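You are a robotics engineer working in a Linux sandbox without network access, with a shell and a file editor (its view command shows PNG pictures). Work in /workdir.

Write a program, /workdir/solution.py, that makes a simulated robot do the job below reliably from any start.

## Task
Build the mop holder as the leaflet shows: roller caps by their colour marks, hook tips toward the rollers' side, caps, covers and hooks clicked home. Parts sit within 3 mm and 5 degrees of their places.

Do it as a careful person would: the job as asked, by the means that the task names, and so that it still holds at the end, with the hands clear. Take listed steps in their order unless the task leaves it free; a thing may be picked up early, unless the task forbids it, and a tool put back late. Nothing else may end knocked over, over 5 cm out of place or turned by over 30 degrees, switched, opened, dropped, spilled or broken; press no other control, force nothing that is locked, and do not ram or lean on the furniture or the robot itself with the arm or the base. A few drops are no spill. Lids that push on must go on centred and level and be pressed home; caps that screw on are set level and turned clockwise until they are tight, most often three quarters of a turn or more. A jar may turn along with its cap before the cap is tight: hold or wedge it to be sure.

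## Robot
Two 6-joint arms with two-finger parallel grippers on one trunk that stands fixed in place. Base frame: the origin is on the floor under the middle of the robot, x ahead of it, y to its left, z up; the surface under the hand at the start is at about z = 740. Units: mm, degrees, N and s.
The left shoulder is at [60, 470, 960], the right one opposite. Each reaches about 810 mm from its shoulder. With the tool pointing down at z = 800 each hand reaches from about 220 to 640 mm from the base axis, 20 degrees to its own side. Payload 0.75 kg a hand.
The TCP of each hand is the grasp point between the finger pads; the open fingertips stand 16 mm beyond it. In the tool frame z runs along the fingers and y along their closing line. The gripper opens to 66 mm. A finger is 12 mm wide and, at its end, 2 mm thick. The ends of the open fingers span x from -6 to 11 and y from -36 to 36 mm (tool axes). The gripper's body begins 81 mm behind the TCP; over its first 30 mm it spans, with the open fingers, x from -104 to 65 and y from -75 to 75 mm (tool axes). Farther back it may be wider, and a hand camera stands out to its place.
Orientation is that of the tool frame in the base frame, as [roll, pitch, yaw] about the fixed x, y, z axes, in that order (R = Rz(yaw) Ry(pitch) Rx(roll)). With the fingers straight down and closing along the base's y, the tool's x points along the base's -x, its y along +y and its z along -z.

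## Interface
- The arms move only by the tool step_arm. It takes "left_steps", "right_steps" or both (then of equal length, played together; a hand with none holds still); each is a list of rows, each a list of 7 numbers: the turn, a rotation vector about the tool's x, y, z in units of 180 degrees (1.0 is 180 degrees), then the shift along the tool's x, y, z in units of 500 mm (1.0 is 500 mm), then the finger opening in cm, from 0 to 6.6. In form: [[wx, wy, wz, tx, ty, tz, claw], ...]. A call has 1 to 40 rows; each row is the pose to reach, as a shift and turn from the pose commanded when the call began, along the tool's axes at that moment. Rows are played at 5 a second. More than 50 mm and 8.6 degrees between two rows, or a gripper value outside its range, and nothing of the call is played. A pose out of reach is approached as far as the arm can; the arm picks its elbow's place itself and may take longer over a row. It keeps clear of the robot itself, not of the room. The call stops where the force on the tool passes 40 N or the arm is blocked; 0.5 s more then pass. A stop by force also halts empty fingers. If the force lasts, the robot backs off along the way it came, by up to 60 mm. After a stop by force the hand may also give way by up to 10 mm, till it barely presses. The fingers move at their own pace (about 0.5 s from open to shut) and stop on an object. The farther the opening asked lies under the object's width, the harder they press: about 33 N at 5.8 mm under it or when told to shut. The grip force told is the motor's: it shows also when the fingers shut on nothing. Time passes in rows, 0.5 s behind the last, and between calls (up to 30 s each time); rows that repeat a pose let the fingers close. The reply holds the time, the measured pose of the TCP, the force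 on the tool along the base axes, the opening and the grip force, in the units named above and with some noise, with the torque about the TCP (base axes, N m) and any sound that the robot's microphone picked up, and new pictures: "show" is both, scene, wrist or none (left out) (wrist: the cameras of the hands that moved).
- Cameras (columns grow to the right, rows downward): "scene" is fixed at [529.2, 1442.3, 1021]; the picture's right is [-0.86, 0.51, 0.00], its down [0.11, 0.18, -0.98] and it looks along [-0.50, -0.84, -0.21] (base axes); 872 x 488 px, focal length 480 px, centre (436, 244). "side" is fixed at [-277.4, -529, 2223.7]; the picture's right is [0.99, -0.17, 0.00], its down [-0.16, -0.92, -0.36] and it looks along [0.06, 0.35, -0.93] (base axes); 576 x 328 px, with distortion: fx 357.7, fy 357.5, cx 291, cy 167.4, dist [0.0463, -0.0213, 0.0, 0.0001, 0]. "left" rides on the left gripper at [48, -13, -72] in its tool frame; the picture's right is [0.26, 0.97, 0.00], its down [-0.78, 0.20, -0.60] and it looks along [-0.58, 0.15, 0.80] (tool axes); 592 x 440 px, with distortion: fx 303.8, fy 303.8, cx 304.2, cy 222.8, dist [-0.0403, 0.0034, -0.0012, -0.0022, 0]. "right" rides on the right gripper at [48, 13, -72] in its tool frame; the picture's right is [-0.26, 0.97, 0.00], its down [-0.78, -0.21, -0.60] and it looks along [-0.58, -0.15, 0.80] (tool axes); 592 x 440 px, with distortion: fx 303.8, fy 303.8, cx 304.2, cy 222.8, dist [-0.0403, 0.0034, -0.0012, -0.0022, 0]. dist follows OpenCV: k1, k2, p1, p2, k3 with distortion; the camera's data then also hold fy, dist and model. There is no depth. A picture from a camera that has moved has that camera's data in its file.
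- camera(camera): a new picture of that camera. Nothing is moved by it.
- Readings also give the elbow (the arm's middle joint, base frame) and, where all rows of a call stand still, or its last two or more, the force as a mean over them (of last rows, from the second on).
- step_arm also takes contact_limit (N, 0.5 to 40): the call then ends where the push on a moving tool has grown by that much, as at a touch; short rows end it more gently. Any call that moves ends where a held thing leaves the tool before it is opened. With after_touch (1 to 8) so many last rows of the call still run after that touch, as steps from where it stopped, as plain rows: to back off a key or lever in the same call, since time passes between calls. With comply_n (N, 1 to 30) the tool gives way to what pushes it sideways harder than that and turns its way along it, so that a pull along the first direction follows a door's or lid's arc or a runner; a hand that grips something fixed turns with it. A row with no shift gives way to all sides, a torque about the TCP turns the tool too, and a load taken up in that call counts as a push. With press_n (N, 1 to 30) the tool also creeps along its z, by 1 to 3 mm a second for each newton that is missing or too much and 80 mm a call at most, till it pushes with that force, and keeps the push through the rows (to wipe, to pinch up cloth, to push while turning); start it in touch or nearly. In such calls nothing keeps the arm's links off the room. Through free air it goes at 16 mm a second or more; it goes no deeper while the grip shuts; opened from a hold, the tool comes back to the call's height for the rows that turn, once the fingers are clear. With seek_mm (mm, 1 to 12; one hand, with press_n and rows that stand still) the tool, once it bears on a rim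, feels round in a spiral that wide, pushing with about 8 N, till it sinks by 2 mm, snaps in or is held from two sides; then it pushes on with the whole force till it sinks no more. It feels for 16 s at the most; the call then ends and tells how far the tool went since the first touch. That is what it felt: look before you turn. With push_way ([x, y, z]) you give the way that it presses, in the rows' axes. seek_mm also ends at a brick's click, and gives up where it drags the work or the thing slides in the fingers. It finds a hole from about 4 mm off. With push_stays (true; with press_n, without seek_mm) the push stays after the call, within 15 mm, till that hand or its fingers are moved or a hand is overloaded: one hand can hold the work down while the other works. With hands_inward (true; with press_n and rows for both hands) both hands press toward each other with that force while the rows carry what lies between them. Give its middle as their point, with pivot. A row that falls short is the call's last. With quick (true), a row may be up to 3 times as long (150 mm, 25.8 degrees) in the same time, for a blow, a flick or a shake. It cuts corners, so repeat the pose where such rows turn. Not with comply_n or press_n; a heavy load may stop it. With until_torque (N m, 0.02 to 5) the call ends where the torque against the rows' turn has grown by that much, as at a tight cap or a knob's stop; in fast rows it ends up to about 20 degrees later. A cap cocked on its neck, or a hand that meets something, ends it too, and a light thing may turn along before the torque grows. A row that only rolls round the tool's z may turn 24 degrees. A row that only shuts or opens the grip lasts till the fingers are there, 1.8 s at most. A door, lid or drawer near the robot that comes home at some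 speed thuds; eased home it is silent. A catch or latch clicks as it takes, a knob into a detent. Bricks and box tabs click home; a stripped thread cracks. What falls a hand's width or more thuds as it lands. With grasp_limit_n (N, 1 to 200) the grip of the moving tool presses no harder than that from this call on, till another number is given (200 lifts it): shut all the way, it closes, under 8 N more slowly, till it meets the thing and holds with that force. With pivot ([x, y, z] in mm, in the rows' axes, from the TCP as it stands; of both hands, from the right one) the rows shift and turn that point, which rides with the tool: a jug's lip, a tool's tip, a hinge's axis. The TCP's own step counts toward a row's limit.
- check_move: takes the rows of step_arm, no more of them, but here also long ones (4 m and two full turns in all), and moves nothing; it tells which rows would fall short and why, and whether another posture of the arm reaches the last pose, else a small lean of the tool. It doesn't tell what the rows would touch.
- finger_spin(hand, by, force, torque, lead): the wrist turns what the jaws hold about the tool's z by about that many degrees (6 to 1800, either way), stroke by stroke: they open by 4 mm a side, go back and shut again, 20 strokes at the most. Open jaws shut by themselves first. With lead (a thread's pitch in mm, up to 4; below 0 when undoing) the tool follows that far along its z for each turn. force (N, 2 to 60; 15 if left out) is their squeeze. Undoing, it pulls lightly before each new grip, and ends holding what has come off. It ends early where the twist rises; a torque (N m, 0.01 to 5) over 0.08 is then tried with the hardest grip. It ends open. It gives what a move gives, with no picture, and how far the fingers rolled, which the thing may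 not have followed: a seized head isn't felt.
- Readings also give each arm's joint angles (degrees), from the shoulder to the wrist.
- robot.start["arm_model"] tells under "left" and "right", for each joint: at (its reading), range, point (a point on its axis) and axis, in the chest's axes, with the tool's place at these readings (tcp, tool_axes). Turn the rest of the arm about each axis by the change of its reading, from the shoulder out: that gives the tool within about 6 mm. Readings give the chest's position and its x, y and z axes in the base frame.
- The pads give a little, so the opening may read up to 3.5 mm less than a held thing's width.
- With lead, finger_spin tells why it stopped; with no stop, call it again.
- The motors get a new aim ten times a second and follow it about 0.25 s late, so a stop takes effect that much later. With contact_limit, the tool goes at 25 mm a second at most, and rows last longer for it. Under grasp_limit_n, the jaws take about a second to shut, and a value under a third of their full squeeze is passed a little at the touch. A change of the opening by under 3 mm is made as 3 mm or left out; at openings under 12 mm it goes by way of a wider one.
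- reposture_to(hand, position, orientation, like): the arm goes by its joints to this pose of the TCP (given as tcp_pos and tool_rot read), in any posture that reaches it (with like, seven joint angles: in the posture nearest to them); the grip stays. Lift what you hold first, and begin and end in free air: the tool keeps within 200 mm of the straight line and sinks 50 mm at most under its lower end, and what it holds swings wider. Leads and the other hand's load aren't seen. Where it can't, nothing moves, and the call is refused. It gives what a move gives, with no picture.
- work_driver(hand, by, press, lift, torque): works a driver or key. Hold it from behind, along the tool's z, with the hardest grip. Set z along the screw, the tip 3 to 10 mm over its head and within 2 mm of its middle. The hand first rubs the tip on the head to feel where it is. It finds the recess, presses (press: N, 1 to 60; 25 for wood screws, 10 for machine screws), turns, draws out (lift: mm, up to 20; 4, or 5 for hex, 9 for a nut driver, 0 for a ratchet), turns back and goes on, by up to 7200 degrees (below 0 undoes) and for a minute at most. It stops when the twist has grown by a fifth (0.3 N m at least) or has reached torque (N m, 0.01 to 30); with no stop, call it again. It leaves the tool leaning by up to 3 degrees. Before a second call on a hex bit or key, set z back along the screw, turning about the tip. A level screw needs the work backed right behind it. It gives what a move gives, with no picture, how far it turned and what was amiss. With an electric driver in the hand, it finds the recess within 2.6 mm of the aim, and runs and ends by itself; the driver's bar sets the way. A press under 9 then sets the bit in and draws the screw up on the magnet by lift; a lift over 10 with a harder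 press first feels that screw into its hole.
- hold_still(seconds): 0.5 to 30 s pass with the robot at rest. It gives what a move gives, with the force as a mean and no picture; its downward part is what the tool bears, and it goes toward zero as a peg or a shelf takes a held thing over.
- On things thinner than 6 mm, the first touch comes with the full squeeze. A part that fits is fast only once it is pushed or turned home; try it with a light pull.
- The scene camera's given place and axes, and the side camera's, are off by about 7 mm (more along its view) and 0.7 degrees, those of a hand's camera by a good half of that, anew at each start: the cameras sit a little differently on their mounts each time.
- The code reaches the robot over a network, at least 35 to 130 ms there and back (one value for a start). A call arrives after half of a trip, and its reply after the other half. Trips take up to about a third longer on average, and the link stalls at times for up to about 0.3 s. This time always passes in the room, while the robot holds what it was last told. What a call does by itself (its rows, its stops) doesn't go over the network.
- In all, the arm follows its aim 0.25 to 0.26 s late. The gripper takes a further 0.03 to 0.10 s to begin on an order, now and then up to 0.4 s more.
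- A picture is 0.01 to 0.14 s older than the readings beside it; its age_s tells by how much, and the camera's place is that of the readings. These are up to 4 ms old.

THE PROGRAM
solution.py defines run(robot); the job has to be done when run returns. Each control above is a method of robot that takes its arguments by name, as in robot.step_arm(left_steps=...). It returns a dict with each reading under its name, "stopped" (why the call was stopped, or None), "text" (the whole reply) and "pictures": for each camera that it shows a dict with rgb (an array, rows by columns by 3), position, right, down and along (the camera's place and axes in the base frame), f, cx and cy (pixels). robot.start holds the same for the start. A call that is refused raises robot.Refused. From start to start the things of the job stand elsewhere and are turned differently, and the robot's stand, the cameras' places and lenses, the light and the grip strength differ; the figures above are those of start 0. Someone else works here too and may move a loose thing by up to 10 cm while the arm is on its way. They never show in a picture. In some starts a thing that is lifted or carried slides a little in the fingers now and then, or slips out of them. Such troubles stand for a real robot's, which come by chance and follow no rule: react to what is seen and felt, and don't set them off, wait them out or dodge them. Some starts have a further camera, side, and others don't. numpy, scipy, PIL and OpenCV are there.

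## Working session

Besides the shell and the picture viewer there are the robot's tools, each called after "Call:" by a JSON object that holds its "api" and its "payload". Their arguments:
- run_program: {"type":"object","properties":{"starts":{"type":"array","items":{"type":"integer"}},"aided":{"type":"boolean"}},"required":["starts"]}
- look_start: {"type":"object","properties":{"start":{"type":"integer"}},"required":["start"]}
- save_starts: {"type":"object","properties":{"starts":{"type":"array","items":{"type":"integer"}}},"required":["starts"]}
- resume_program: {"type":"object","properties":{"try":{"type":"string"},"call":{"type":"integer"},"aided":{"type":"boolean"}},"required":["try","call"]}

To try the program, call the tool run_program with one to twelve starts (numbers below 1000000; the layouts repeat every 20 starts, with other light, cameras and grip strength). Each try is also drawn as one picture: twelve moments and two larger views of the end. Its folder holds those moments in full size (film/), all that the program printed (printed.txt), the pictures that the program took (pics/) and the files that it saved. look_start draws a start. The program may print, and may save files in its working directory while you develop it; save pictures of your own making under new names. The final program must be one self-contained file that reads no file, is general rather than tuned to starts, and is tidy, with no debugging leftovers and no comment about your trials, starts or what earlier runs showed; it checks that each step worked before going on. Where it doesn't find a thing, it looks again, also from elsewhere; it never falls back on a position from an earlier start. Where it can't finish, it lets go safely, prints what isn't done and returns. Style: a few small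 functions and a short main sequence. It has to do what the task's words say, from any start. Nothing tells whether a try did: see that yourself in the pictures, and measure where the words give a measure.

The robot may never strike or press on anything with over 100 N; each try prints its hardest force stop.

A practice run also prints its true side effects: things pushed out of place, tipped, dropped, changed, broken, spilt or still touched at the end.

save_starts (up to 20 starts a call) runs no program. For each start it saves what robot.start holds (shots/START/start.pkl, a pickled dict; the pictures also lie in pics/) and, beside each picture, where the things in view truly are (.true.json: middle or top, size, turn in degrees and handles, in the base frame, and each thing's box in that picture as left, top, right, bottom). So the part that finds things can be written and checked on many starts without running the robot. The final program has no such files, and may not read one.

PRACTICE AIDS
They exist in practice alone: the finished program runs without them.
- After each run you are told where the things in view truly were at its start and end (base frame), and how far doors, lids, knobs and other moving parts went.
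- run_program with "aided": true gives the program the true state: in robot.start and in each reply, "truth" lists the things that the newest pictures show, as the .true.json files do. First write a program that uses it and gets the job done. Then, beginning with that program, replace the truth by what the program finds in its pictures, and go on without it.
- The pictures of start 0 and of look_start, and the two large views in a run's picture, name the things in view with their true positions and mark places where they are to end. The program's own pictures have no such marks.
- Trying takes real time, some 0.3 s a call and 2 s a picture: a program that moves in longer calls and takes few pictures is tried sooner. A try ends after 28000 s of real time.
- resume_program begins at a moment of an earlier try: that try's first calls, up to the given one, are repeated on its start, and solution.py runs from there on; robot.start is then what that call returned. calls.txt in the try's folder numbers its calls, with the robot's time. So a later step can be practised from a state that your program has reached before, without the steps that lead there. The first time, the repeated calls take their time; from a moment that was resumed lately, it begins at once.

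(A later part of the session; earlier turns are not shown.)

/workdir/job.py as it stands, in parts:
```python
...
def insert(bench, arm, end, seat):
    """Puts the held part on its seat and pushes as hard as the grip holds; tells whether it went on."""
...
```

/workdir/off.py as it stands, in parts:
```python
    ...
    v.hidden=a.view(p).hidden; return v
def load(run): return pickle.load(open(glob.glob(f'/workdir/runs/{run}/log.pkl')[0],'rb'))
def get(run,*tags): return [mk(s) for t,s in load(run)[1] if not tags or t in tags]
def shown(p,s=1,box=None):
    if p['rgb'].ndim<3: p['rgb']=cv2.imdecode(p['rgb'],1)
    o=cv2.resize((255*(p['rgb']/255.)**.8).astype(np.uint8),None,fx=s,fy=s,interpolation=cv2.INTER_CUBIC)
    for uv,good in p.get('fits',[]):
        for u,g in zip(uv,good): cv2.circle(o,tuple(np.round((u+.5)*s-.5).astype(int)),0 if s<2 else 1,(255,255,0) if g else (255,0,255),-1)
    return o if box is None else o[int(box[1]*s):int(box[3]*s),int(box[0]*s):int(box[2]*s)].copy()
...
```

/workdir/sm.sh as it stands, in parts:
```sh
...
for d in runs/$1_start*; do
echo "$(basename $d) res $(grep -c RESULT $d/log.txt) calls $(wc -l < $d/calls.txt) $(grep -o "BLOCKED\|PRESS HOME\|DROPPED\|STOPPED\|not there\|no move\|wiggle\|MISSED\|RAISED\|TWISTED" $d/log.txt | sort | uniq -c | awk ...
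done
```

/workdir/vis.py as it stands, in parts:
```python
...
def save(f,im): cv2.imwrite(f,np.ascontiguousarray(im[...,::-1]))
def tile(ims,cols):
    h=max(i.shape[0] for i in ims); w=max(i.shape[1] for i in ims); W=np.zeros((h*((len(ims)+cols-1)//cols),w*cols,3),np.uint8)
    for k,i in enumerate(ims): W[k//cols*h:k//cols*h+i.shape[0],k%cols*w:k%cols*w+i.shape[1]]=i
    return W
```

```bash
cd /workdir && for d in runs/058*; do echo == $d; grep -A4 -E 'GONE' $d/log.txt | grep -E 'GONE|sees| cost ' | sed 's/  */ /g' | cut -c1-150; done; python3 - <<'E'
import sys; sys.path.insert(0,'/workdir')
from off import *
import re
ims=[]
for d in sorted(glob.glob('runs/058*')):
    S=dict(load(d.split('/')[1])[1])
    for l in open(d+'/log.txt'):
        if 'GONE' in l:
            k=min(x for x in S if x>int(l.split()[0])); im=shown(S[k])[:330,60:532]; im=cv2.resize(im,(296,207),interpolation=cv2.INTER_AREA); cv2.putText(im,'%s %d'%(d[-4:],k),(3,14),0,.45,(255,255,0),1); ims.append(im)
save('v/a.png',tile(ims,6))
E
```

```text
== runs/058_start2301
 336 GONE roller
 338 sees ro(447,120)96/98
 338 roller [-90. 12.] left cost 0.2 from [336.2 356.2 743.2] to [391. 109.8 752. ] FINAL lean -5.0 -5.0 yaw -15.0 -45.9
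 340 sees ro(313,414)77/98 ro(334,358)95/97 re_(459,423)78/79? re(411,337)95/97 bl(458,316)72/83 gr(472,389)75/81 st(491,341)0/0?
 462 GONE roller
 464 sees ro(359,25)36/62? ro(447,119)93/97
 464 roller [-25. 12.] left cost 21.1 from [359.8 25.9 751.9] to [283. 0. 740.] lean 5.0 5.0 yaw -60.0 -60.0
 466 sees ro(356,25)64/64? st(446,116)0/0?
 656 GONE level
 658 sees le(442,-126)99/94 ro(446,118)87/95 st(402,-24)0/0?
 658 level [57.5 24. ] right cost 40.8 from [ 442.9 -126.4 739.5] to [400.5 -37.2 752. ] FINAL lean 10.0 10.0 yaw 86.5 89.3
 660 sees le(442,-125)99/94
== runs/058_start2303
 373 GONE roller
 375 sees re(472,-309)77/96 st(394,-198)0/0?
 375 roller [-90. 12.] left cost 22.8 from [333. 265.6 743.6] to [285. 0. 740.] lean 0.0 0.0 yaw -30.0 -60.0
 378 sees ro(333,265)99/97 ro(332,316)96/96 st(460,222)0/0? st(461,269)0/0?
 534 GONE roller
 536 sees ro(406,-106)84/82? ro(404,-197)94/59?
 536 roller [-25. 12.] right cost 20.6 from [ 406.8 -106. 752. ] to [285. 0. 740.] lean 5.0 5.0 yaw 45.0 60.0
 538 sees ro(406,-105)78/81? st(423,-207)0/0?
== runs/058_start2308
 330 GONE roller
 332 sees ro(309,-66)92/62
 332 roller [90. 12.] right cost 0.3 from [309.2 -66.6 739.7] to [391.7 -61. 752. ] FINAL lean 5.0 5.0 yaw 60.0 46.9
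 334 sees ro(309,-66)82/97
 485 GONE roller
 487 sees ro(314,-99)84/98 co(454,-258)94/95
 487 roller [140. 12.] right cost 1.2 from [314.3 -99.8 739.8] to [ 390.1 -105.6 752. ] FINAL lean -0.0 0.0 yaw 30.0 46.7
 489 sees ro(314,-100)80/98
== runs/058_start2314
 372 GONE roller
 374 sees ro(452,-103)66/94? re(515,-242)82/96
 374 roller [-90. 12.] right cost 20.9 from [ 452.3 -103.1 752.2] to [340. 0. 740.] lean 10.0 10.0 yaw 45.0 60.0
 376 sees ro(452,-103)78/93?
 525 GONE roller
 527 sees ro(332,-56)92/67
 527 roller [-25. 12.] right cost 0.8 from [332.9 -56.2 739.7] to [410. -45.6 752. ] FINAL lean 9.9 10.0 yaw 60.0 45.0
 529 sees ro(332,-57)95/98
 692 GONE level
 694 sees 
 696 sees ro(385,340)76/91 ro(385,389)99/63?
== runs/058_start2317
 386 GONE roller
 388 sees bl(507,177)85/94?
 388 roller [-90. 12.] left cost 6.3 from [387.8 284.6 742.4] to [437.8 23.6 752. ] FINAL lean 15.0 15.0 yaw 30.0 -43.7
 390 sees ro(388,283)94/96 ro(388,333)83/83? re(436,308)69/92 st(487,183)0/0?
 520 GONE roller
 522 sees ro(341,39)92/97 ro(508,1)97/95 bl(507,177)85/72?
 522 roller [-25. 12.] right cost 1.7 from [341.9 40. 739.3] to [440.4 -40.4 752. ] FINAL lean 20.0 20.0 yaw 60.0 46.2
 524 sees ro(342,41)94/97
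 771 GONE level
 773 sees le(497,-106)92/93 ro(507,1)81/95 st(450,-106)0/0? st(452,-134)0/0?
 773 level [57.5 24. ] right cost 70.3 from [ 497.5 -106.4 739.8] to [ 448.1 -119.1 752. ] FINAL lean 10.0 10.0 yaw 65.5 91.3
 775 sees le(498,-106)97/93 st(500,-15)0/0? st(451,-106)0/0?
== runs/058_start2320
 332 GONE roller
 334 sees bl(493,181)99/70?
 334 roller [-90. 12.] left cost 4.5 from [287.9 328.1 744. ] to [377.6 22.9 752. ] FINAL lean -10.0 -10.0 yaw -30.0 77.0
 336 sees ro(285,329)94/96 ro(286,279)94/71? re(421,331)72/81 bl(393,221)72/89 gr(421,282)72/80 st(458,312)0/0?
 478 GONE roller
 480 sees ro(279,35)90/98 ro(344,-39)56/90? bl(491,180)99/69?
 480 roller [-25. 12.] right cost 21.1 from [344.4 -39.7 751.9] to [283. -7. 740.] lean 0.0 0.0 yaw 45.0 60.0
 482 sees ro(280,36)94/86 ro(344,-38)74/93?
 707 GONE level
 709 sees st(322,-33)0/0? st(393,-103)0/0?
 712 sees ro(280,35)95/97 ro(290,273)88/90
```

View /workdir/v/a.png

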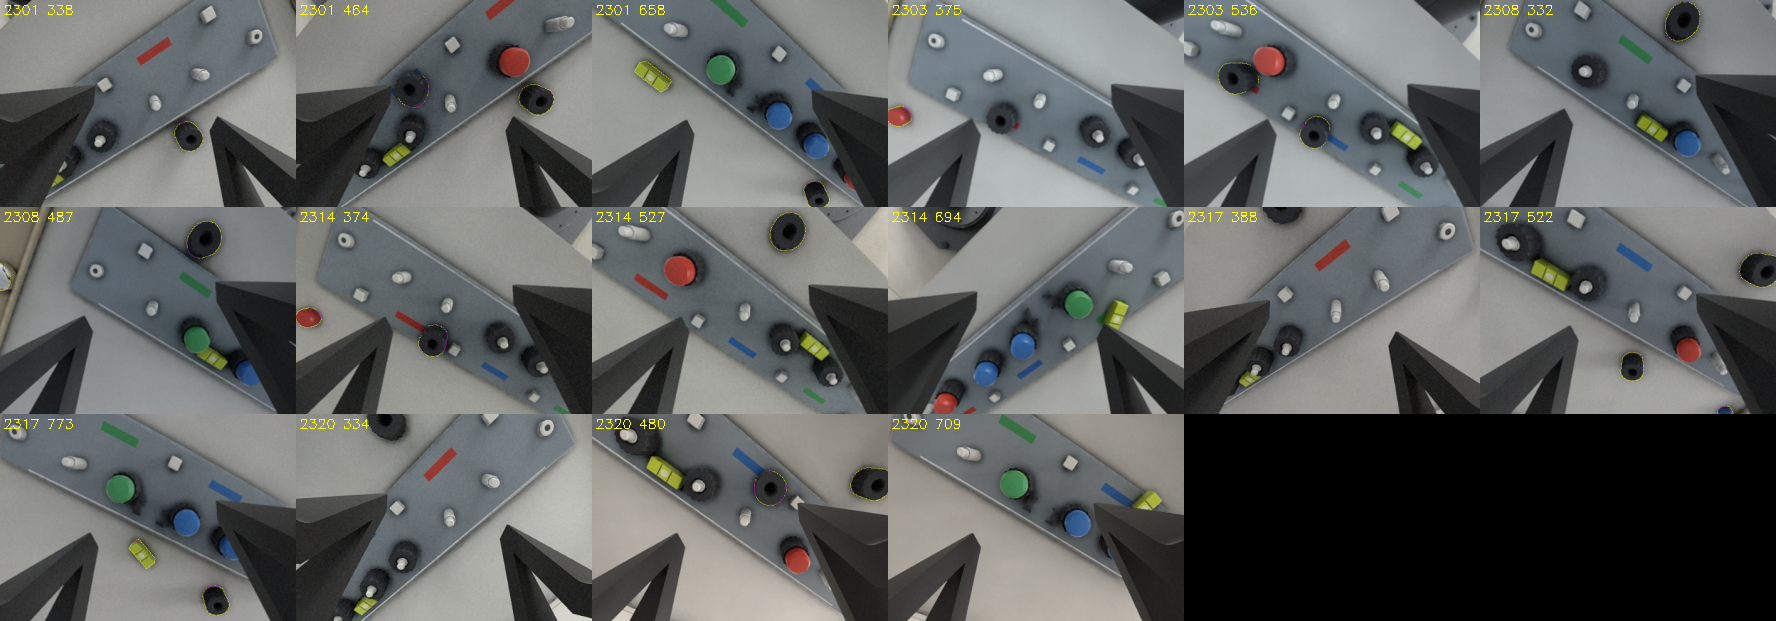

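```bash
cd /workdir && wc -l core.py find.py job.py solution.py && cat core.py
```

```text
   691 core.py
   155 find.py
   758 job.py
  1520 solution.py
  3124 total
"""Builds the mop holder: level, rollers, roller caps, hooks and covers, in the leaflet's order.

The hand cameras fit models of the plate and the parts to the edges in their pictures; the same fits teach the
program each arm's errors. Every part is looked at before it is gripped, again in the fingers over its seat, then
lowered by feel and, if it is a push fit, pressed till it is heard to click. Units are mm, degrees and N.
"""
from contextlib import suppress
from functools import lru_cache
from itertools import combinations, cycle, product

import cv2
import numpy as np
from numpy.linalg import inv, norm
from scipy.spatial.transform import Rotation
import sys; sys.path.insert(0, '/workdir'); from dbg import *  #D

# ---------------------------------------------------------------- geometry

TABLE, TRAY_FLOOR, PLATE_TOP = 740.0, 744.0, 752.0


def frame(rot=np.eye(3), pos=(0, 0, 0)):
    m = np.eye(4)
    m[:3, :3], m[:3, 3] = rot, pos
    return m


def shift(x, y, z):
    return frame(pos=(x, y, z))


def turn(axis, degrees):
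    c, s = np.cos(np.radians(degrees)), np.sin(np.radians(degrees))
    i, j = (axis + 1) % 3, (axis + 2) % 3
    m = np.eye(4)
    m[i, i], m[i, j], m[j, i], m[j, j] = c, -s, s, c
    return m


def flat(x, y, z, yaw=0.0):
    return shift(x, y, z) @ turn(2, yaw)


def yaw_of(m):
    return np.degrees(np.arctan2(m[1, 0], m[0, 0]))


def wrap(degrees):
    return (degrees + 180) % 360 - 180


def twist(x):
    """The frame for a shift (mm) and a rotation vector (degrees)."""
    return frame(cv2.Rodrigues(np.radians(x[3:]))[0], x[:3])


def untwist(m):
    return np.r_[m[:3, 3], Rotation.from_matrix(m[:3, :3]).as_rotvec(degrees=True)]


def apply(m, points):
    return np.asarray(points, float) @ m[:3, :3].T + m[:3, 3]


def spread(*sigmas):
    return np.diag(np.square(sigmas, dtype=float))


def axes_cov(pose, *sigmas):
    """Errors given along and about the outer axes, as a covariance in the pose's own."""
    axes = np.kron(np.eye(2), pose[:3, :3])
    return axes.T @ spread(*sigmas) @ axes


# ---------------------------------------------------------------- shapes
# A shape is a list of convex solids, each a look and its corner points.

BRIGHT, DARK = (.33, .34, .33), (-.33, -.34, -.33)
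LOOKS = dict(white=[BRIGHT] * 2, black=[DARK] * 2, chrome=[BRIGHT, DARK], slate=[(-1.1, -.1, .85), (-.2, -.2, -.2)],
             red=[(1, -.5, -.5)] * 2, green=[(-1, 1, -.15)] * 2, blue=[(-.8, -.2, 1)] * 2, lime=[(.4, .6, -1)] * 2)
TOPS = dict(dome=LOOKS['white'], lid=LOOKS['slate'])  # these also show against the solid that they top


def lathe(u, v, *rings):
    a = np.linspace(0, 2 * np.pi, 28, endpoint=False)
    return np.vstack([np.c_[u + r * np.cos(a), v + r * np.sin(a), np.full(len(a), z)] for r, z in rings])


def block(u, v, *layers):
    return np.array([(u + i * a / 2, v + j * b / 2, z) for a, b, z in layers for i in (-1, 1) for j in (-1, 1)])


def moved(m, shape):
    return [(look, apply(m, points)) for look, points in shape]


AXLES = [(u, 12) for u in (-140, -90, -25, 25, 90, 140)]
STUDS = [(u, -28) for u in (-172.5, -57.5, 57.5, 172.5)]
BOSSES = [(-205, 12), (205, 12)]
CRADLE = (57.5, 24)
CAP_TOP = 15.2
MARKS = dict(red=(-115, -28), blue=(0, -28), green=(115, -28))
PLATE = ([(colour, block(*at, (36, 8, .1))) for colour, at in MARKS.items()]
         + [('white', block(0, 41.15, (390, 2, .1)))]
         + [('white', lathe(*at, (5.05, 0), (5.05, 23.9), (4.6, 24.4))) for at in AXLES]
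         + [('white', lathe(*at, (3.55, 24.4), (3.55, 32.3), (2.85, 33))) for at in AXLES]
         + [('white', block(*at, (9.7, 9.7, 0), (9.7, 9.7, 9.5), (8.7, 8.7, 10))) for at in STUDS]
         + [('white', lathe(*at, (6, 0), (6, 7), (5.5, 7.5))) for at in BOSSES]
         + [('black', block(CRADLE[0] + u, CRADLE[1] + v, (a, b, 0), (a, b, 4))) for s in (-1, 1)
            for u, v, a, b in ((17.6 * s, 0, 2, 17.2), (14 * s, 7.6, 9, 2), (14 * s, -7.6, 9, 2))])


def stem():
    """The hook's bent stem, as short tubes between rings."""
    bends = [shift(0, 4.2, 30.5) @ turn(0, -angle) @ shift(0, -7.1, 0) for angle in (0, 36, 71.5)]
    rings = [apply(m, lathe(0, 0, (3.05, 0))) for m in [shift(0, -2.9, 14), *bends, bends[-1] @ shift(0, 0, 10.8)]]
    return [('slate', np.vstack(pair)) for pair in zip(rings, rings[1:])]


SHAPES = dict(
    roller=[('slate', lathe(0, 0, (13.87, 0), (13.87, 23.7)))],
    level=[('lime', block(0, 0, (31.6, 11.7, 0), (31.6, 11.7, 14.3)))],
    hook=[('slate', block(0, 0, (20, 20, 0), (20.9, 20.9, .8), (20.9, 20.9, 14.3), (20, 20, 15.1)))] + stem(),
    cover=[('chrome', lathe(0, 0, (14.05, 10.9), (9.8, 13.8), (4.2, 16)))],
    **{colour: [(colour, lathe(0, 0, (10.4, 0), (10.85, 1), (10.85, 13.2), (9.6, CAP_TOP)))] for colour in MARKS})
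HULLS = dict(SHAPES, stray=[(None, lathe(0, 0, (12, 0), (12, 28)))],
             hook=SHAPES['hook'][:1] + [('lid', block(0, 0, (20.9, 20.9, 14.3), (20, 20, 15.1)))] + stem(),
             cover=[('white', lathe(0, 0, (14, 0), (14, 10.9))), ('dome', SHAPES['cover'][0][1])])
WIDTHS = dict(roller=27.8, level=11.8, hook=21, cover=28, red=21.7, blue=21.7, green=21.7)
MIDDLES = dict(roller=12.5, level=9, hook=8, cover=7, red=8, blue=8, green=8)

PAD_X, TIP_Z = 3.7, 17.0
TIP = np.array([PAD_X, 0, TIP_Z])
FINGER = np.array([(8.7, .1, 17.1), (-1.3, .1, 17.1), (8.7, 1.9, 17.1), (-1.3, 1.9, 17.1),
                   (20, 4.4, -30), (-17.5, 4.4, -30), (18.3, 21.7, -30), (-17.5, 21.7, -30)])
KNUCKLE = np.array([(x, y, z) for x, z in ((19, -30), (29, -42), (32, -55), (-20, -30), (-20, -60)) for y in (3, 30)])


def fingers(opening, solid=FINGER):
    return [('black', (solid + [0, opening / 2, 0]) * [1, side, 1]) for side in (-1, 1)]


class Part:
    def __init__(self, kind, pose):
        self.kind, self.pose, self.sure = kind, pose, True
        self.fit, self.fill = Fit(pose), 0  #D

    def middle(self):
        return apply(self.pose, (0, 0, 8))

    def points(self):
        return apply(self.pose, np.vstack([points for _, points in HULLS[self.kind]]))


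class Seat:
    """A part's place on the plate, how far it slides on, whether it clicks home, and the seat beneath it."""

    def __init__(self, kind, at, z, depth, clicks, beneath=None):
        self.kind, self.pose, self.depth, self.clicks, self.beneath = kind, shift(*at, z), depth, clicks, beneath


LEVEL_SEAT = Seat('level', CRADLE, 0, 5, False)
ROLLER_SEATS = [Seat('roller', at, 0, 33, False) for at in AXLES]
CAP_SEATS = [Seat(min(MARKS, key=lambda colour: abs(MARKS[colour][0] - at[0])), at, 24.2, 9, True, roller)
             for at, roller in zip(AXLES, ROLLER_SEATS)]
SEATS = [LEVEL_SEAT, *ROLLER_SEATS, *CAP_SEATS, *[Seat('hook', at, 0, 10, True) for at in STUDS],
         *[Seat('cover', at, 0, 8, True) for at in BOSSES]]


class Dropped(Exception):
    """A part has left the fingers."""


class Stuck(Exception):
    """The job can't go on."""


# ---------------------------------------------------------------- pictures

def colours(tint):
    """Masks for the colours, from the logarithms of red and of blue over green."""
    red, blue = tint[..., 0], tint[..., 1]
    return dict(red=(red > .45) & (blue > -red / 2), green=(red < -.3) & (blue < -.1), blue=blue - red > .55,
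                lime=(blue < -.55) & (abs(red + .08) < .12), khaki=(abs(blue + .26) < .15) & (abs(red - .09) < .1))


class View:
    """One picture of a hand's camera."""

    def __init__(self, picture):
        self.rgb = picture['rgb']
        self.smooth = cv2.GaussianBlur(self.rgb.astype(np.float32), (0, 0), .7)
        self.tint = np.log((self.smooth[..., ::2] + 8) / (self.smooth[..., 1:2] + 8))
        self.f, self.centre = picture['f'], np.array([picture['cx'], picture['cy']])
        self.dist = np.array(picture.get('dist', np.zeros(5)))
        self.size = np.array(self.rgb.shape[1::-1])
        self.hidden = np.zeros(self.rgb.shape[:2], bool)

    def camera(self):
        return self.arm.pose(self.q) @ self.arm.mount

    def ground(self, uv, z):
        """The points at height z that these pixels show."""
        camera = self.camera()
        rays = self.ray(uv) @ camera[:3, :3].T
        return camera[:3, 3] + rays * (z - camera[2, 3]) / np.minimum(rays[..., 2:], -.05)

    def patches(self, mask, z):
        """The patches of a mask as rectangles on a level plane: middle, length, width and heading."""
        for contour in cv2.findContours(mask.astype(np.uint8), cv2.RETR_EXTERNAL, cv2.CHAIN_APPROX_SIMPLE)[0]:
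            if cv2.contourArea(contour) > 20:
                middle, (a, b), angle = cv2.minAreaRect(self.ground(contour[:, 0], z)[:, :2].astype(np.float32))
                yield np.array(middle), max(a, b), min(a, b), angle + 90 * (a < b)

    def pixels(self, n):
        x, y = n[..., 0], n[..., 1]
        k1, k2, p1, p2 = self.dist[:4]
        r = x * x + y * y
        k = 1 + k1 * r + k2 * r * r
        return np.stack([x * k + 2 * p1 * x * y + p2 * (r + 2 * x * x),
                         y * k + p1 * (r + 2 * y * y) + 2 * p2 * x * y], -1) * self.f + self.centre

    def project(self, points):
        return self.pixels(np.clip(points[..., :2] / np.maximum(points[..., 2:], 1), -2.5, 2.5))

    def ray(self, uv):
        n = aim = (np.asarray(uv, float) - self.centre) / self.f
        for _ in range(5):
            n = n + aim - (self.pixels(n) - self.centre) / self.f
        return np.concatenate([n, np.ones_like(n[..., :1])], -1)

    def cover(self, pose, shape, margin=0):
        """The pixels that a shape takes up, given its pose in the camera's frame."""
        mask = np.zeros(self.hidden.shape, np.uint8)
        for _, points in shape:
            rim = self.rim(pose, points, 8)
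            if rim is not None and len(rim[0]) > 2:
                polygon = [np.round(rim[1]).astype(np.int32)]
                cv2.fillPoly(mask, polygon, 1)
                if margin:
                    cv2.polylines(mask, polygon, True, 1, 2 * margin)
        return mask > 0

    def rim(self, pose, points, step):
        """Samples of a convex solid's outline: its points, their pixels and outward normals."""
        seen = apply(pose, points)
        if seen[:, 2].min() < 3:
            return None
        n = seen[:, :2] / seen[:, 2:]
        if (n.min(0) > (1.15, .85)).any() or (n.max(0) < (-1.15, -.85)).any():
            return None
        a = cv2.convexHull(n.astype(np.float32), returnPoints=False)[:, 0]
        b = np.roll(a, -1)
        edge = n[b] - n[a]
        length = norm(edge, axis=1) + 1e-9
        ends = np.r_[0, np.cumsum(length)]
        s = np.arange(step / 2, ends[-1] * self.f, step) / self.f
        k = np.searchsorted(ends, s) - 1
        t = ((s - ends[k]) / length[k])[:, None]
        a, b = a[k], b[k]
        w = t / seen[b, 2:] / (t / seen[b, 2:] + (1 - t) / seen[a, 2:])
        return (points[a] * (1 - w) + points[b] * w, self.pixels(np.clip(n[a] + edge[k] * t, -1.3, 1.3)),
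                edge[k, ::-1] * [1, -1] / length[k, None])

    def outline(self, pose, shape, hidden, step=4):
        """The outline samples of a shape that can be seen, with the colour weights of their edges."""
        rims = [(look, rim) for look, points in shape
                if (rim := self.rim(pose, points, step)) is not None and len(rim[0]) > 2]
        out = [(np.zeros((0, 3)), np.zeros((0, 2)), np.zeros((0, 2)), np.zeros((0, 2, 3)))]
        owners = np.zeros(hidden.shape, np.uint8)
        polygons = [[np.round(rim[1]).astype(np.int32)] for _, rim in rims]
        first, last = owners, owners.copy()
        for k in range(len(rims)):
            cv2.fillPoly(last, polygons[k], k + 1)
            cv2.fillPoly(first, polygons[-1 - k], len(rims) - k)
        for k, (look, (points, uv, normal)) in enumerate(rims):
            if look is None:
                continue
            ok = (uv > 3).all(1) & (uv < self.size - 4).all(1)
            for reach in (0, 2):
                x, y = np.clip(np.round(uv + reach * normal).astype(int), 0, self.size - 1).T
                ok &= ~hidden[y, x] & (last[y, x] <= k + 1) & (np.isin(first[y, x], (0, k + 1)) | (look in TOPS))
            out.append((points[ok], uv[ok], normal[ok], np.tile({**LOOKS, **TOPS}[look], (ok.sum(), 1, 1))))
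        return [np.concatenate(column) for column in zip(*out)]

    def edges(self, uv, normal, weights, reach):
        """For each sample, how far outward the best edge lies and how strong it is."""
        s = np.arange(-reach - 1, reach + 1.01, .5)
        at = (uv[:, None] + normal[:, None] * s[None, :, None]).astype(np.float32)
        line = cv2.remap(self.smooth, at[..., 0], at[..., 1], cv2.INTER_LINEAR, borderMode=cv2.BORDER_REPLICATE)
        fall, s = np.einsum('ijk,ilk->ijl', line[:, :-2] - line[:, 2:], weights).max(2), s[1:-1]
        k = np.argmax((fall * np.exp(-.5 * (s / reach) ** 2))[:, 1:-1], 1) + 1
        a, b, c = (fall[np.arange(len(k)), k + i] for i in (-1, 0, 1))
        return s[k] + .5 * np.clip(.5 * (a - c) / np.minimum(a - 2 * b + c, -1e-3), -1, 1), b

    def fit(self, pose, shape, cov, reaches=(12, 8, 5, 3, 2), hidden=None, step=4):
        """Draws a shape's outline onto the picture's edges, from a pose known as well as cov says."""
        hidden = self.hidden if hidden is None else hidden
        fit, prior = Fit(pose), inv(cov)
        for reach in reaches:
            points, uv, normal, weights = self.outline(fit.pose, shape, hidden, step)
            if len(uv) < 8:
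                return Fit(pose)
            gap, strength = self.edges(uv, normal, weights, reach)
            seen = apply(fit.pose, points)
            slope = np.c_[normal, -(normal * seen[:, :2]).sum(1) / seen[:, 2]] * self.f / seen[:, 2:]
            slope = slope @ fit.pose[:3, :3]
            jac = np.c_[slope, np.radians(np.cross(points, slope))]
            so_far, x = untwist(inv(pose) @ fit.pose), np.zeros(6)
            for width in reach * np.array([1, .7, .5, .35, .3, .3]):
                trust = np.clip(strength / 5, 0, 1) ** 2 / (1 + ((gap - jac @ x) / width) ** 2) ** 2
                fit.info = jac.T @ (jac * trust[:, None])
                x = np.linalg.solve(fit.info + prior, jac.T @ (trust * gap) - prior @ so_far)
            fit.pose = fit.pose @ twist(x)
            good = (strength > 2.5) & (abs(gap - jac @ x) < np.hypot(1.1, .55 * self.f / seen[:, 2]))
            fit.hits, fit.share = good.sum(), good.mean()
            fit.dbg = (uv, normal, gap - jac @ x, strength, good)  #D
        return fit


class Fit:
    """A fitted pose, the information on it, and the number and share of outline samples that met an edge."""

    def __init__(self, pose):
        self.pose, self.info, self.hits, self.share = pose, np.zeros((6, 6)), 0, 0.0

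    def merit(self):
        return self.hits * self.share


# ---------------------------------------------------------------- kinematics

SHOULDERS = dict(left=np.array([60, 470, 960.]), right=np.array([60, -470, 960.]))
< truncated lines 340-429 >
...atrix(), reply[self.side + '_tcp_pos'])
        self.q = inverse(self.side, self.read)

    def joint_errors(self, q, errors):
        return errors[:6] + errors[6:12] * np.sin(np.radians(q - [0, 35, 80, 0, 60, 0]))

    def pose(self, q=None, errors=None):
        """Where the hand truly is at these joint readings."""
        q, errors = self.q if q is None else q, self.errors if errors is None else errors
        return shift(0, 0, errors[18]) @ forward(self.side, q + self.joint_errors(q, errors)) @ twist(errors[12:18])

    def joints(self, pose):
        """The joint readings at which the hand truly has this pose."""
        true = inverse(self.side, shift(0, 0, -self.errors[18]) @ pose @ inv(twist(self.errors[12:18])))
        return true - self.joint_errors(true - self.errors[:6], self.errors)

    def play(self, commands, claw=None, **options):
        """Sends commanded poses as rows, forty to a call."""
        self.claw = self.claw if claw is None else float(np.clip(claw, 0, 66))
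        poses = []
        for command in commands:
            poses += between((poses or [self.command])[-1], command, 46)
        for k in range(0, len(poses), 40):
            steps = [untwist(inv(self.command) @ pose) for pose in poses[k:k + 40]]
            rows = [[*(s[3:] / 180), *(s[:3] / 500), self.claw / 10] for s in steps]
            self.note(self.robot.step_arm(**{self.side + '_steps': rows}, **options))
            self.command = poses[k:k + 40][-1]
            if stopped := self.reply['stopped'] or 'out of reach' in self.reply['text']:
                say('STOPPED', self.side, self.reply['stopped'], tip(self.pose()))  #D
                self.resync()
            if self.load and self.width < WIDTHS[self.load.kind] - 5:
                self.load = None
                raise Dropped
            if stopped:
                return False
        return True

    def resync(self):
        """Gives the arm an absolute command for later steps to start from; at the edge of its reach it draws back."""
        for _ in range(4):
            self.command = forward(self.side, self.q - np.mean(dead_band(self.q), 0) - self.bias)
            self.sense, angles = np.zeros(6), Rotation.from_matrix(self.command[:3, :3]).as_euler('xyz', degrees=True)
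            with suppress(self.robot.Refused):
                return self.note(self.robot.reposture_to(
                    hand=self.side, position=self.command[:3, 3].tolist(), orientation=angles.tolist(),
                    like=self.reply[self.side + '_joint angles']))
            say('   REFUSED')  #D
            self.note(self.robot.step_arm(**{self.side + '_steps': [[0, 0, 0, 0, 0, -12 / 500, self.claw / 10]]}))
        raise Stuck('an arm could not be brought back within its reach')

    def room(self, pose):
        """By how many degrees the joints stay within their useful range at this pose."""
        q = self.joints(pose)
        return min((q - LOWEST).min(), (HIGHEST - q).min())

    def follow(self, path, claw=None, **options):
        """Leads the joints along a path of readings, each commanded to the edge of its dead band."""
        commands, last, sense = [], self.q, np.zeros(6)
        lag = self.q - inverse(self.side, self.command) - self.bias
        for q in path:
            rising, falling = dead_band(q)
            moves = abs(q - last) > .015
            sense = np.where(moves, np.sign(q - last), sense)
            lag = np.where(sense > 0, rising, np.where(sense < 0, falling, lag))
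            commands.append(forward(self.side, q - lag - self.bias))
            last = np.where(moves, q, last)
        before, self.sense = self.q, np.where(sense, sense, self.sense)
        if not self.play(commands, claw, **options):
            return False
        went = (sense != 0) & (abs(self.q - before) > .15)
        self.bias = np.clip(self.bias + went * .5 * np.clip(self.q - path[-1], -1, 1), -2, 2)
        return True

    def glide(self, goal, step=20, claw=None):
        """Moves the hand along a straight line."""
        return self.go(between(self.pose(), goal, step), claw)

    def arc(self, a, b):
        """Poses from a to b for long ways: the fingertips go straight, and the hand turns as the joints do."""
        qa, qb = self.joints(a), self.joints(b)
        n = int(max(norm(tip(b) - tip(a)) / 35, norm((qb - qa)[3:] - [0, 0, (qb - qa)[0]]) / 6.5, 1)) + 1
        poses = [self.pose(qa + (qb - qa) * k / n) for k in range(n + 1)]
        return [shift(*tip(a) + (tip(b) - tip(a)) * k / n - tip(pose)) @ pose for k, pose in enumerate(poses)]

    def go(self, poses, claw=None):
        return self.follow([self.joints(pose) for pose in poses], claw)

    def settle(self, goal, side, height, angle, point=TIP):
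        """Corrects the hand, three times at most, till a point of it and its attitude are within these limits."""
        def miss(q):
            pose = self.pose(q)
            rot = Rotation.from_matrix(goal[:3, :3] @ pose[:3, :3].T).as_rotvec(degrees=True)
            return np.r_[apply(goal, point) - apply(pose, point), rot] / [side, side, height, angle, angle, angle]
        for _ in range(3):
            e = miss(self.q)
            if max(norm(e[:2]), abs(e[2]), norm(e[3:])) < 1:
                break
            jac = np.array([(e - miss(self.q + .01 * unit)) / .01 for unit in np.eye(6)]).T
            step = np.linalg.solve(jac.T @ jac + np.diag([3, 3, 1, .1, .1, .1]) * min(1, 4 / norm(e) ** 2), jac.T @ e)
            if not self.follow([self.q + step / max(1, abs(step).max() / 3)]):
                break

    def inch(self, point, step):
        """Moves a point of the hand a short step by shoulder and wrist; the other joints rest in their slack."""
        at = apply(self.pose(), point)
        jac = np.array([apply(self.pose(self.q + .01 * unit), point) - at for unit in np.eye(6)]).T / .01
        turns = np.zeros(6)
        turns[[1, 3, 4]] = np.linalg.solve(jac[:, [1, 3, 4]], step)
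        if turns[1] < .05:
            turns[[1, 3, 4]] = 0, *np.linalg.solve(jac[:2, 3:5], step[:2])
        sense, command = np.sign(turns) * (abs(turns) > .05), inverse(self.side, self.command)
        if sense[1]:
            command[1] = max(command[1], (self.q - dead_band(self.q)[0] - self.bias)[1] - .3)
        turns, self.sense = turns * abs(sense) + (sense - self.sense) * SLACK, sense
        self.play([forward(self.side, command + turns)])

    def wiggle(self, degrees):
        """Leads the fingertips once round a small circle with the wrist."""
        middle = inverse(self.side, self.command)
        angles = np.linspace(0, 2.5 * np.pi, 16)
        turns = [(0, 0, 0, np.cos(a) / np.sin(np.radians(middle[4])), np.sin(a), 0) for a in angles] + [np.zeros(6)] * 2
        self.play([forward(self.side, middle + degrees * np.array(t)) for t in turns])

    def push(self, goal, force, rows=4):
        """Commands a pose and, beyond it, the give of each joint under a downward force at the fingertips."""
        q = self.joints(goal)
        arm = goal[:3, :3] @ TIP
        jac = jacobian(self.side, q)
        torque = -force * (np.degrees(jac[2]) + np.cross(jac[3:].T, arm)[:, 2]) / 1000
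        rising, falling = dead_band(q)
        lag = (rising + falling) / 2 + (rising - falling) / 2 * np.clip(torque * 3, -1, 1)
        start, end = inverse(self.side, self.command), q - lag - self.bias + torque / STIFFNESS
        return self.play([forward(self.side, start + (end - start) * min(k / rows, 1)) for k in range(1, rows + 2)])

    def grip(self, opening):
        self.play([self.command] * 2, opening)
        return self.width

    def look(self):
        return self.view(self.robot.camera(camera=self.side)['pictures'][self.side])

    def view(self, picture):
        view = View(picture)
        view.q, view.arm, view.opening = self.q, self, self.width
        view.hidden = view.cover(inv(self.mount), fingers(self.width) + fingers(self.width, KNUCKLE), 4)
        for side in np.s_[:, :100], np.s_[:, -100:]:  # the gripper's body fills the lower corners
            view.hidden[side] = np.maximum.accumulate(view.hidden[side])
        if self.load:
            self.see_load(view)
            view.hidden |= view.cover(inv(self.mount) @ self.load.pose, HULLS[self.load.kind], 4)
        return view

    def see_load(self, view):
        """Finds how the held part sits in the fingers: near where it was, slid down, or a hook another way round."""
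        held, shape = self.load.pose, HULLS[self.load.kind]
        axes = np.kron(np.eye(2), held[:3, :3])  #D
        down = -self.pose()[2, :3] * (1, 0, 1)
        guesses = [shift(*down * mm) @ held for mm in (0, 2.5, 5, 7.5)]
        guesses += [held @ turn(2, angle) for angle in (90, 180, 270) if self.load.kind == 'hook']
        fits = [view.fit(inv(self.mount) @ guess, shape, axes_cov(guess, 1.2, .4, .6, .3, .4, .3), (6, 4, 3, 2), step=3)
                for guess in guesses]
        fit = max(fits, key=lambda fit: fit.share + .15 * (fit is fits[0]))
        say('   in hand', fit.hits, *['%.2f' % f.share for f in fits], axes @ untwist(inv(held) @ self.mount @ fit.pose), 'SLID' if fit is not fits[0] else ''); note(view, fit, held=held, kind=self.load.kind)  #D
        if fit.share > .6:
            self.load.pose = self.mount @ fit.pose

    def sight(self, point, distance, yaw, lean):
        """A pose from which the camera sees a point; it leans further, or turns, only as far as the reach demands."""
        for yaw, lean in product(yaw + np.linspace(0, wrap(self.heading(point) - yaw), 4), range(lean, 60, 5)):
            hand = hand_at((0, 0, 0), yaw, lean)
            hand = shift(*(point - apply(hand @ self.mount, (0, -.22 * distance, distance)))) @ hand
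            if self.room(hand) > 4:
                return hand

    def heading(self, point):
        x, y = point[:2] - SHOULDERS[self.side][:2]
        return np.degrees(np.arctan2(y, x))

    def find_mount(self, view):
        """Finds the camera's place on the hand from the outline of the open fingertips."""
        hand = inv(self.mount)
        far = np.ones(view.hidden.shape, np.uint8)
        for pixel in view.project(apply(hand, [(PAD_X, y * view.opening / 2, TIP_Z) for y in (-1, 1)])):
            cv2.circle(far, tuple(pixel.astype(int)), 120, 0, -1)
        fit = view.fit(hand, fingers(view.opening), spread(5, 5, 5, .15, .15, .15),
                       (36, 36, 28, 20, 14, 9, 6, 4, 3, 2), far > 0, 3)
        say(self.side, 'mount', '%.2f' % fit.share, inv(fit.pose)[:3, 3])  #D
        if fit.share > .75:
            self.mount = inv(fit.pose)
        return fit.share > .75


class Tracker:
    """What is known of the plate's place and its empty seats and, from every sight of it, of both arms' errors."""

    def __init__(self, robot):
        self.arms = [Arm(robot, side) for side in SHOULDERS]
        self.state = np.r_[np.zeros(2 * len(Arm.ERRORS)), 480, 0, -90]  # the first look goes straight ahead
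        self.cov = spread(*Arm.ERRORS, *Arm.ERRORS, 50, 50, 10)
        self.empty, self.last_view = list(SEATS), None

    def plate(self, state=None):
        x, y, yaw = (self.state if state is None else state)[-3:]
        return flat(x, y, PLATE_TOP, yaw)

    def built(self):
        """The plate's shape with the parts that are mounted."""
        return sum((moved(seat.pose, SHAPES[seat.kind]) for seat in SEATS if seat not in self.empty), PLATE)

    def errors_of(self, arm, state):
        return np.split(state[:-3], 2)[self.arms.index(arm)]

    def doubt_plate(self, mm):
        self.cov[-3:, -3:] += spread(mm, mm, mm / 4)

    def fit_plate(self, view, state, cov, reaches):
        def expected(s):
            return inv(view.arm.pose(view.q, self.errors_of(view.arm, s)) @ view.arm.mount) @ self.plate(s)
        pose = expected(state)
        jac = np.array([untwist(inv(pose) @ expected(state + .01 * unit)) / .01 for unit in np.eye(len(state))]).T
        doubt = jac @ cov @ jac.T + spread(.3, .3, .3, .08, .08, .08)
        fit = view.fit(pose, self.built(), doubt, reaches)
        gain = cov @ jac.T @ inv(doubt)
        fit.state = state + gain @ untwist(inv(pose) @ fit.pose)
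        fit.cov = cov - gain @ (doubt - inv(inv(doubt) + fit.info / 2)) @ gain.T
        return fit

    def see_plate(self, view):
        """Fits the plate where it is thought to be, or else nearby or where its colour marks suggest."""
        fit = self.fit_plate(view, self.state, self.cov, (8, 5, 3, 2, 2))
        if fit.share < .85:
            cov = self.cov + spread(*np.zeros(len(self.state) - 3), 12, 12, 3)
            lengthwise = [self.state[-3:] + np.r_[mm * self.plate()[:2, 0], 0] for mm in (0, -12, 12)]
            other = max((self.fit_plate(view, np.r_[self.state[:-3], place], cov, (24, 16, 10, 6, 4, 3, 2))
                         for place in [*lengthwise, *plate_guesses(view)]), key=Fit.merit)
            fit = other if other.merit() > 1.2 * fit.merit() else fit
        say('   plate', fit.hits, '%.2f' % fit.share, fit.state[-3:], fit.state[-3:] - self.state[-3:]); note(view, plate=(self.plate(), self.built()[len(PLATE):]))  #D
        note(view, fit)  #D
        if fit.share < .6 or fit.hits < 60:
            return None
        self.state, self.cov, self.last_view = fit.state, (fit.cov + fit.cov.T) / 2, view
        for arm in self.arms:
            arm.errors = self.errors_of(arm, self.state)
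        return view.camera() @ fit.pose

    def looks_empty(self, seat):
        """Whether the last sight of the plate showed a seat without the level's lime or a roller's dark shade."""
        view = self.last_view
        pose = inv(view.camera()) @ self.plate()
        area = view.cover(pose @ seat.pose, SHAPES[seat.kind]) & ~view.hidden
        around = view.cover(pose, [(None, block(seat.pose[0, 3], 0, (80, 80, 0)))]) & ~view.hidden
        if area.sum() < 100:
            return False
        say('   shade', seat.kind, area.sum(), 100 * colours(view.tint - view.arm.cast)['lime'][area].mean(), 100 * np.median(view.smooth[area]) / np.percentile(view.smooth[around | area], 65))  #D
        if seat.kind == 'level':
            return colours(view.tint - view.arm.cast)['lime'][area].mean() < .15
        return np.median(view.smooth[area]) > .6 * np.percentile(view.smooth[around | area], 65)


def plate_guesses(view):
    """Places of the plate (x, y, yaw) that agree with two of its colour marks."""
    masks = colours(view.tint - view.arm.cast)
    marks = [(np.array(MARKS[colour]), middle) for colour in MARKS
             for middle, length, width, _ in view.patches(masks[colour] & ~view.hidden, PLATE_TOP)
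             if 24 < length < 48 and 3 < width < 14]
    for (a, p), (b, q) in combinations(marks, 2):
        if .8 * norm(b - a) < norm(q - p) < 1.2 * norm(b - a):
            yaw = np.degrees(np.arctan2(*(q - p)[::-1]))
            yield [*((p + q) / 2 - turn(2, yaw)[:2, :2] @ (a + b) / 2), yaw]
```

```bash
cd /workdir && cat find.py
```

```text
from core import *  #X

# ---------------------------------------------------------------- finding loose parts

CORNER, CELLS = np.array([160, -740]), (620, 1440)
GRID = np.stack(np.meshgrid(*map(np.arange, CELLS), indexing='ij'), -1) + CORNER
SIGHT = 754.0
YAWS = dict(hook=range(0, 360, 15), level=range(0, 180, 15))
LYING = {kind: [shift(0, 0, WIDTHS[kind] / 2) @ turn(1, 90)] for kind in ('roller', 'hook', *MARKS)}
LYING['hook'] += [LYING['hook'][0] @ turn(2, angle) for angle in (90, 180, 270)]


def paint(image, points, value, corner=CORNER):
    """Fills the convex hull of table points in a map of one pixel a millimetre."""
    hull = cv2.convexHull(np.round((points[:, :2] - corner)[:, ::-1] * 8).astype(np.int32))
    return cv2.fillConvexPoly(image, hull, value, shift=3)


def upright(pose):
    return pose[2, 2] > .9


def inverted(pose):
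    return pose[2, 2] < -.9


def square(size):
    return np.ones((size, size), np.uint8)


def disc(size):
    return cv2.getStructuringElement(cv2.MORPH_ELLIPSE, (size, size))


class Plan:
    """A picture laid flat on the table, one pixel a millimetre, with a mask for each look."""

    def __init__(self, view, fallen=()):
        self.view, self.camera, self.fallen = view, view.camera(), fallen
        self.tried = []  #D
        uv = view.project(apply(inv(self.camera), np.dstack([GRID, np.full(CELLS, SIGHT)])[::4, ::4] + [1.5, 1.5, 0]))
        uv = cv2.resize(uv.astype(np.float32), CELLS[::-1])
        self.seen = cv2.remap(np.uint8(~view.hidden), uv, None, cv2.INTER_NEAREST) > 0
        self.seen &= norm(GRID - self.camera[:2, 3], axis=2) < max(1.5 * (self.camera[2, 3] - SIGHT), 190)
        rgb = cv2.remap(view.smooth, uv, None, cv2.INTER_LINEAR) + 8
        tint = np.log(rgb[..., ::2] / rgb[..., 1:2]) - view.arm.cast
        self.masks, cool, grey = colours(tint), cv2.blur(tint[..., 1] - tint[..., 0], (3, 3)), rgb.mean(2) * self.seen
        light = cv2.morphologyEx(rgb.mean(2), cv2.MORPH_OPEN, square(13)) * self.seen
        light = cv2.morphologyEx(light, cv2.MORPH_CLOSE, square(41))
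        halfway = np.clip(cv2.morphologyEx(cool, cv2.MORPH_OPEN, square(41)) / 2 + .09, -.08, .2)
        shade = grey / (light + 1)
        self.masks['slate'] = (cool - halfway > (shade - .6) / 2.5) & (shade < .8) & (cool < .45) & (tint[..., 0] > -.2)
        grey = cv2.morphologyEx(grey, cv2.MORPH_CLOSE, disc(9)) + 300 * ~self.seen
        self.masks['chrome'] = (grey > 1.15 * cv2.morphologyEx(grey, cv2.MORPH_OPEN, disc(33))) & (abs(cool) < .14)

    def shadow(self, points):
        """Where points show in the plan."""
        eye = self.camera[:3, 3]
        return eye + (points - eye) * (SIGHT - eye[2]) / np.minimum(points[:, 2:] - eye[2], -1)

    def draw(self, image, pose, shape, value, corner=CORNER):
        for _, points in shape:
            paint(image, self.shadow(apply(pose, points)), value, corner)
        return image

    def shows(self, part):
        """Whether a part is in view with a margin all round."""
        area = cv2.dilate(self.draw(np.zeros(CELLS, np.uint8), part.pose, HULLS[part.kind], 1), disc(7)) > 0
        return area.any() and self.seen[area].mean() > .97

    def match(self, mask, cell, kind, floor):
        """The resting poses of a kind that best cover the mask near a cell."""
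        patch = cv2.getRectSubPix(mask, (141, 141), tuple(map(float, cell[::-1])))
        middle = GRID[cell]
        for rest in [np.eye(4)] + LYING.get(kind, []) * (kind in ('hook', *self.fallen)):
            scored = []
            for yaw in YAWS.get(kind, [0] if upright(rest) else YAWS['level']):
                pose = flat(*middle, floor, yaw) @ rest
                pose = shift(*middle - self.shadow(apply(pose, [(0, 0, 8)]))[0, :2], 0) @ pose
                template = self.draw(np.zeros((121, 121), np.float32), pose, SHAPES[kind], 1, middle - 60)
                _, score, _, at = cv2.minMaxLoc(cv2.matchTemplate(patch, template, cv2.TM_CCORR))
                scored.append((score, shift(at[1] - 10, at[0] - 10, 0) @ pose))
            yield from (pose for _, pose in sorted(scored, key=lambda pair: -pair[0])[:5 if upright(rest) else 2])

    def trace(self, mask, kind, pose):
        """Fits a part's outline from a rough pose, and scores how well it covers the mask."""
        cov = axes_cov(pose, 2, 2, 1, .3, .3, 8 * (kind in YAWS or not upright(pose)) + .1)
        fit = self.view.fit(inv(self.camera) @ pose, SHAPES[kind], cov, (4, 3, 2, 2), step=2)
        part = Part(kind, self.camera @ fit.pose)
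        inside = mask[self.draw(np.zeros(CELLS, np.uint8), part.pose, SHAPES[kind], 1) > 0]
        part.fit, part.fill, part.score = fit, inside.mean(), inside.sum() * (.5 + fit.share)
        part.score *= 1 + .1 * upright(pose)
        return part

    def convinces(self, part, look, floor):
        """Whether a part meets its edges, fills its outline and stands out; one fallen on the plate may lie askew."""
        if floor == PLATE_TOP:
            return part.kind in self.fallen and part.fill > .6
        area = self.draw(np.zeros(CELLS, np.uint8), part.pose, SHAPES[part.kind], 1)
        ring = cv2.dilate(area, disc(17)) > cv2.dilate(area, disc(7))
        spill = (self.masks[look] * self.seen + .5 * ~self.seen)[ring].mean()
        return part.fit.share > .5 and part.fit.share + part.fill - spill > 1.27

    def hollow(self, part):
        """Whether a standing cap shows its dark hole, and so is on its head."""
        rings = self.view.project(apply(inv(self.camera) @ part.pose, lathe(0, 0, (2, CAP_TOP), (7.5, CAP_TOP))))
        light = cv2.remap(self.view.smooth, np.float32(rings).reshape(2, -1, 2), None, cv2.INTER_LINEAR).max(2)
        part.hole = (np.median(light[0]) + .01) / (np.median(light[1]) + .01)  #D
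        if part.hole < .85: say('   HOLE', '%.2f' % part.hole, self.shows(part))  #D
        return np.median(light[0]) < .75 * np.median(light[1]) and self.shows(part)

    def blobs(self, look, kinds, floor):
        """What the blobs of one look turn out to be: parts of the given kinds, or strays."""
        mask = self.seen * (np.clip(3 * cv2.blur(np.float32(self.masks[look]), (5, 5)), 0, 1) * 2 - 1)
        left = np.float32(self.masks[look] & self.seen)
        for _ in range(30):
            fill = cv2.blur(cv2.blur(left, (11, 11)), (7, 7)) * (floor > 0)
            cell = np.unravel_index(fill.argmax(), CELLS)
            if fill[cell] < .7:
                return
            cv2.circle(left, tuple(map(int, cell[::-1])), 12, 0, -1)
            part = max((self.trace(mask, kind, pose) for kind in kinds
                        for pose in self.match(mask, cell, kind, floor[cell])), key=lambda part: part.score)
            self.tried.append(part)  #D
            if self.convinces(part, look, floor[cell]):
                self.draw(left, part.pose, SHAPES[part.kind], 0)
                self.draw(mask, part.pose, SHAPES[part.kind], -1)
                yield part
            elif look != 'chrome' and fill[cell] > .85:
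                yield Part('stray', shift(*GRID[cell], floor[cell]))

    def parts(self, floor, kinds):
        """The parts of these kinds, and the strays, that rest where the floor's height is known."""
        looks = {kind: SHAPES[kind][0][0] for kind in kinds}
        things = [thing for look in dict.fromkeys(looks.values())
                  for thing in self.blobs(look, [kind for kind in looks if looks[kind] == look], floor)]
        found = [thing for thing in things if thing.kind != 'stray']
        for part in found:
            if part.kind in MARKS and upright(part.pose) and self.hollow(part):
                part.pose = part.pose @ shift(0, 0, CAP_TOP) @ turn(1, 180)
        return found + [thing for thing in things if all(norm(thing.middle() - part.middle()) > 18 for part in found)]


def find_tray(plan):
    """The pose of the tray in a plan: a khaki rectangle of its size, with something else seen round it."""
    khaki = plan.masks['khaki'] & plan.seen
    mask = cv2.morphologyEx(np.uint8(khaki), cv2.MORPH_OPEN, disc(5))
    for contour in cv2.findContours(mask, cv2.RETR_EXTERNAL, cv2.CHAIN_APPROX_SIMPLE)[0]:
        middle, size, angle = cv2.minAreaRect(np.float32(contour[:, 0, ::-1] + CORNER))
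        if abs(max(size) - 300) < 25 and abs(min(size) - 168) < 20:
            tray = flat(*middle, TABLE, (angle + 90 * (size[0] < size[1]) + 90) % 180 - 90)
            outer, inner = (paint(np.zeros_like(mask), apply(tray, block(0, 0, (300 + mm, 168 + mm, 0))), 1)
                            for mm in (40, 20))
            if (plan.seen & ~khaki)[outer > inner].mean() > .6:
                return tray
```

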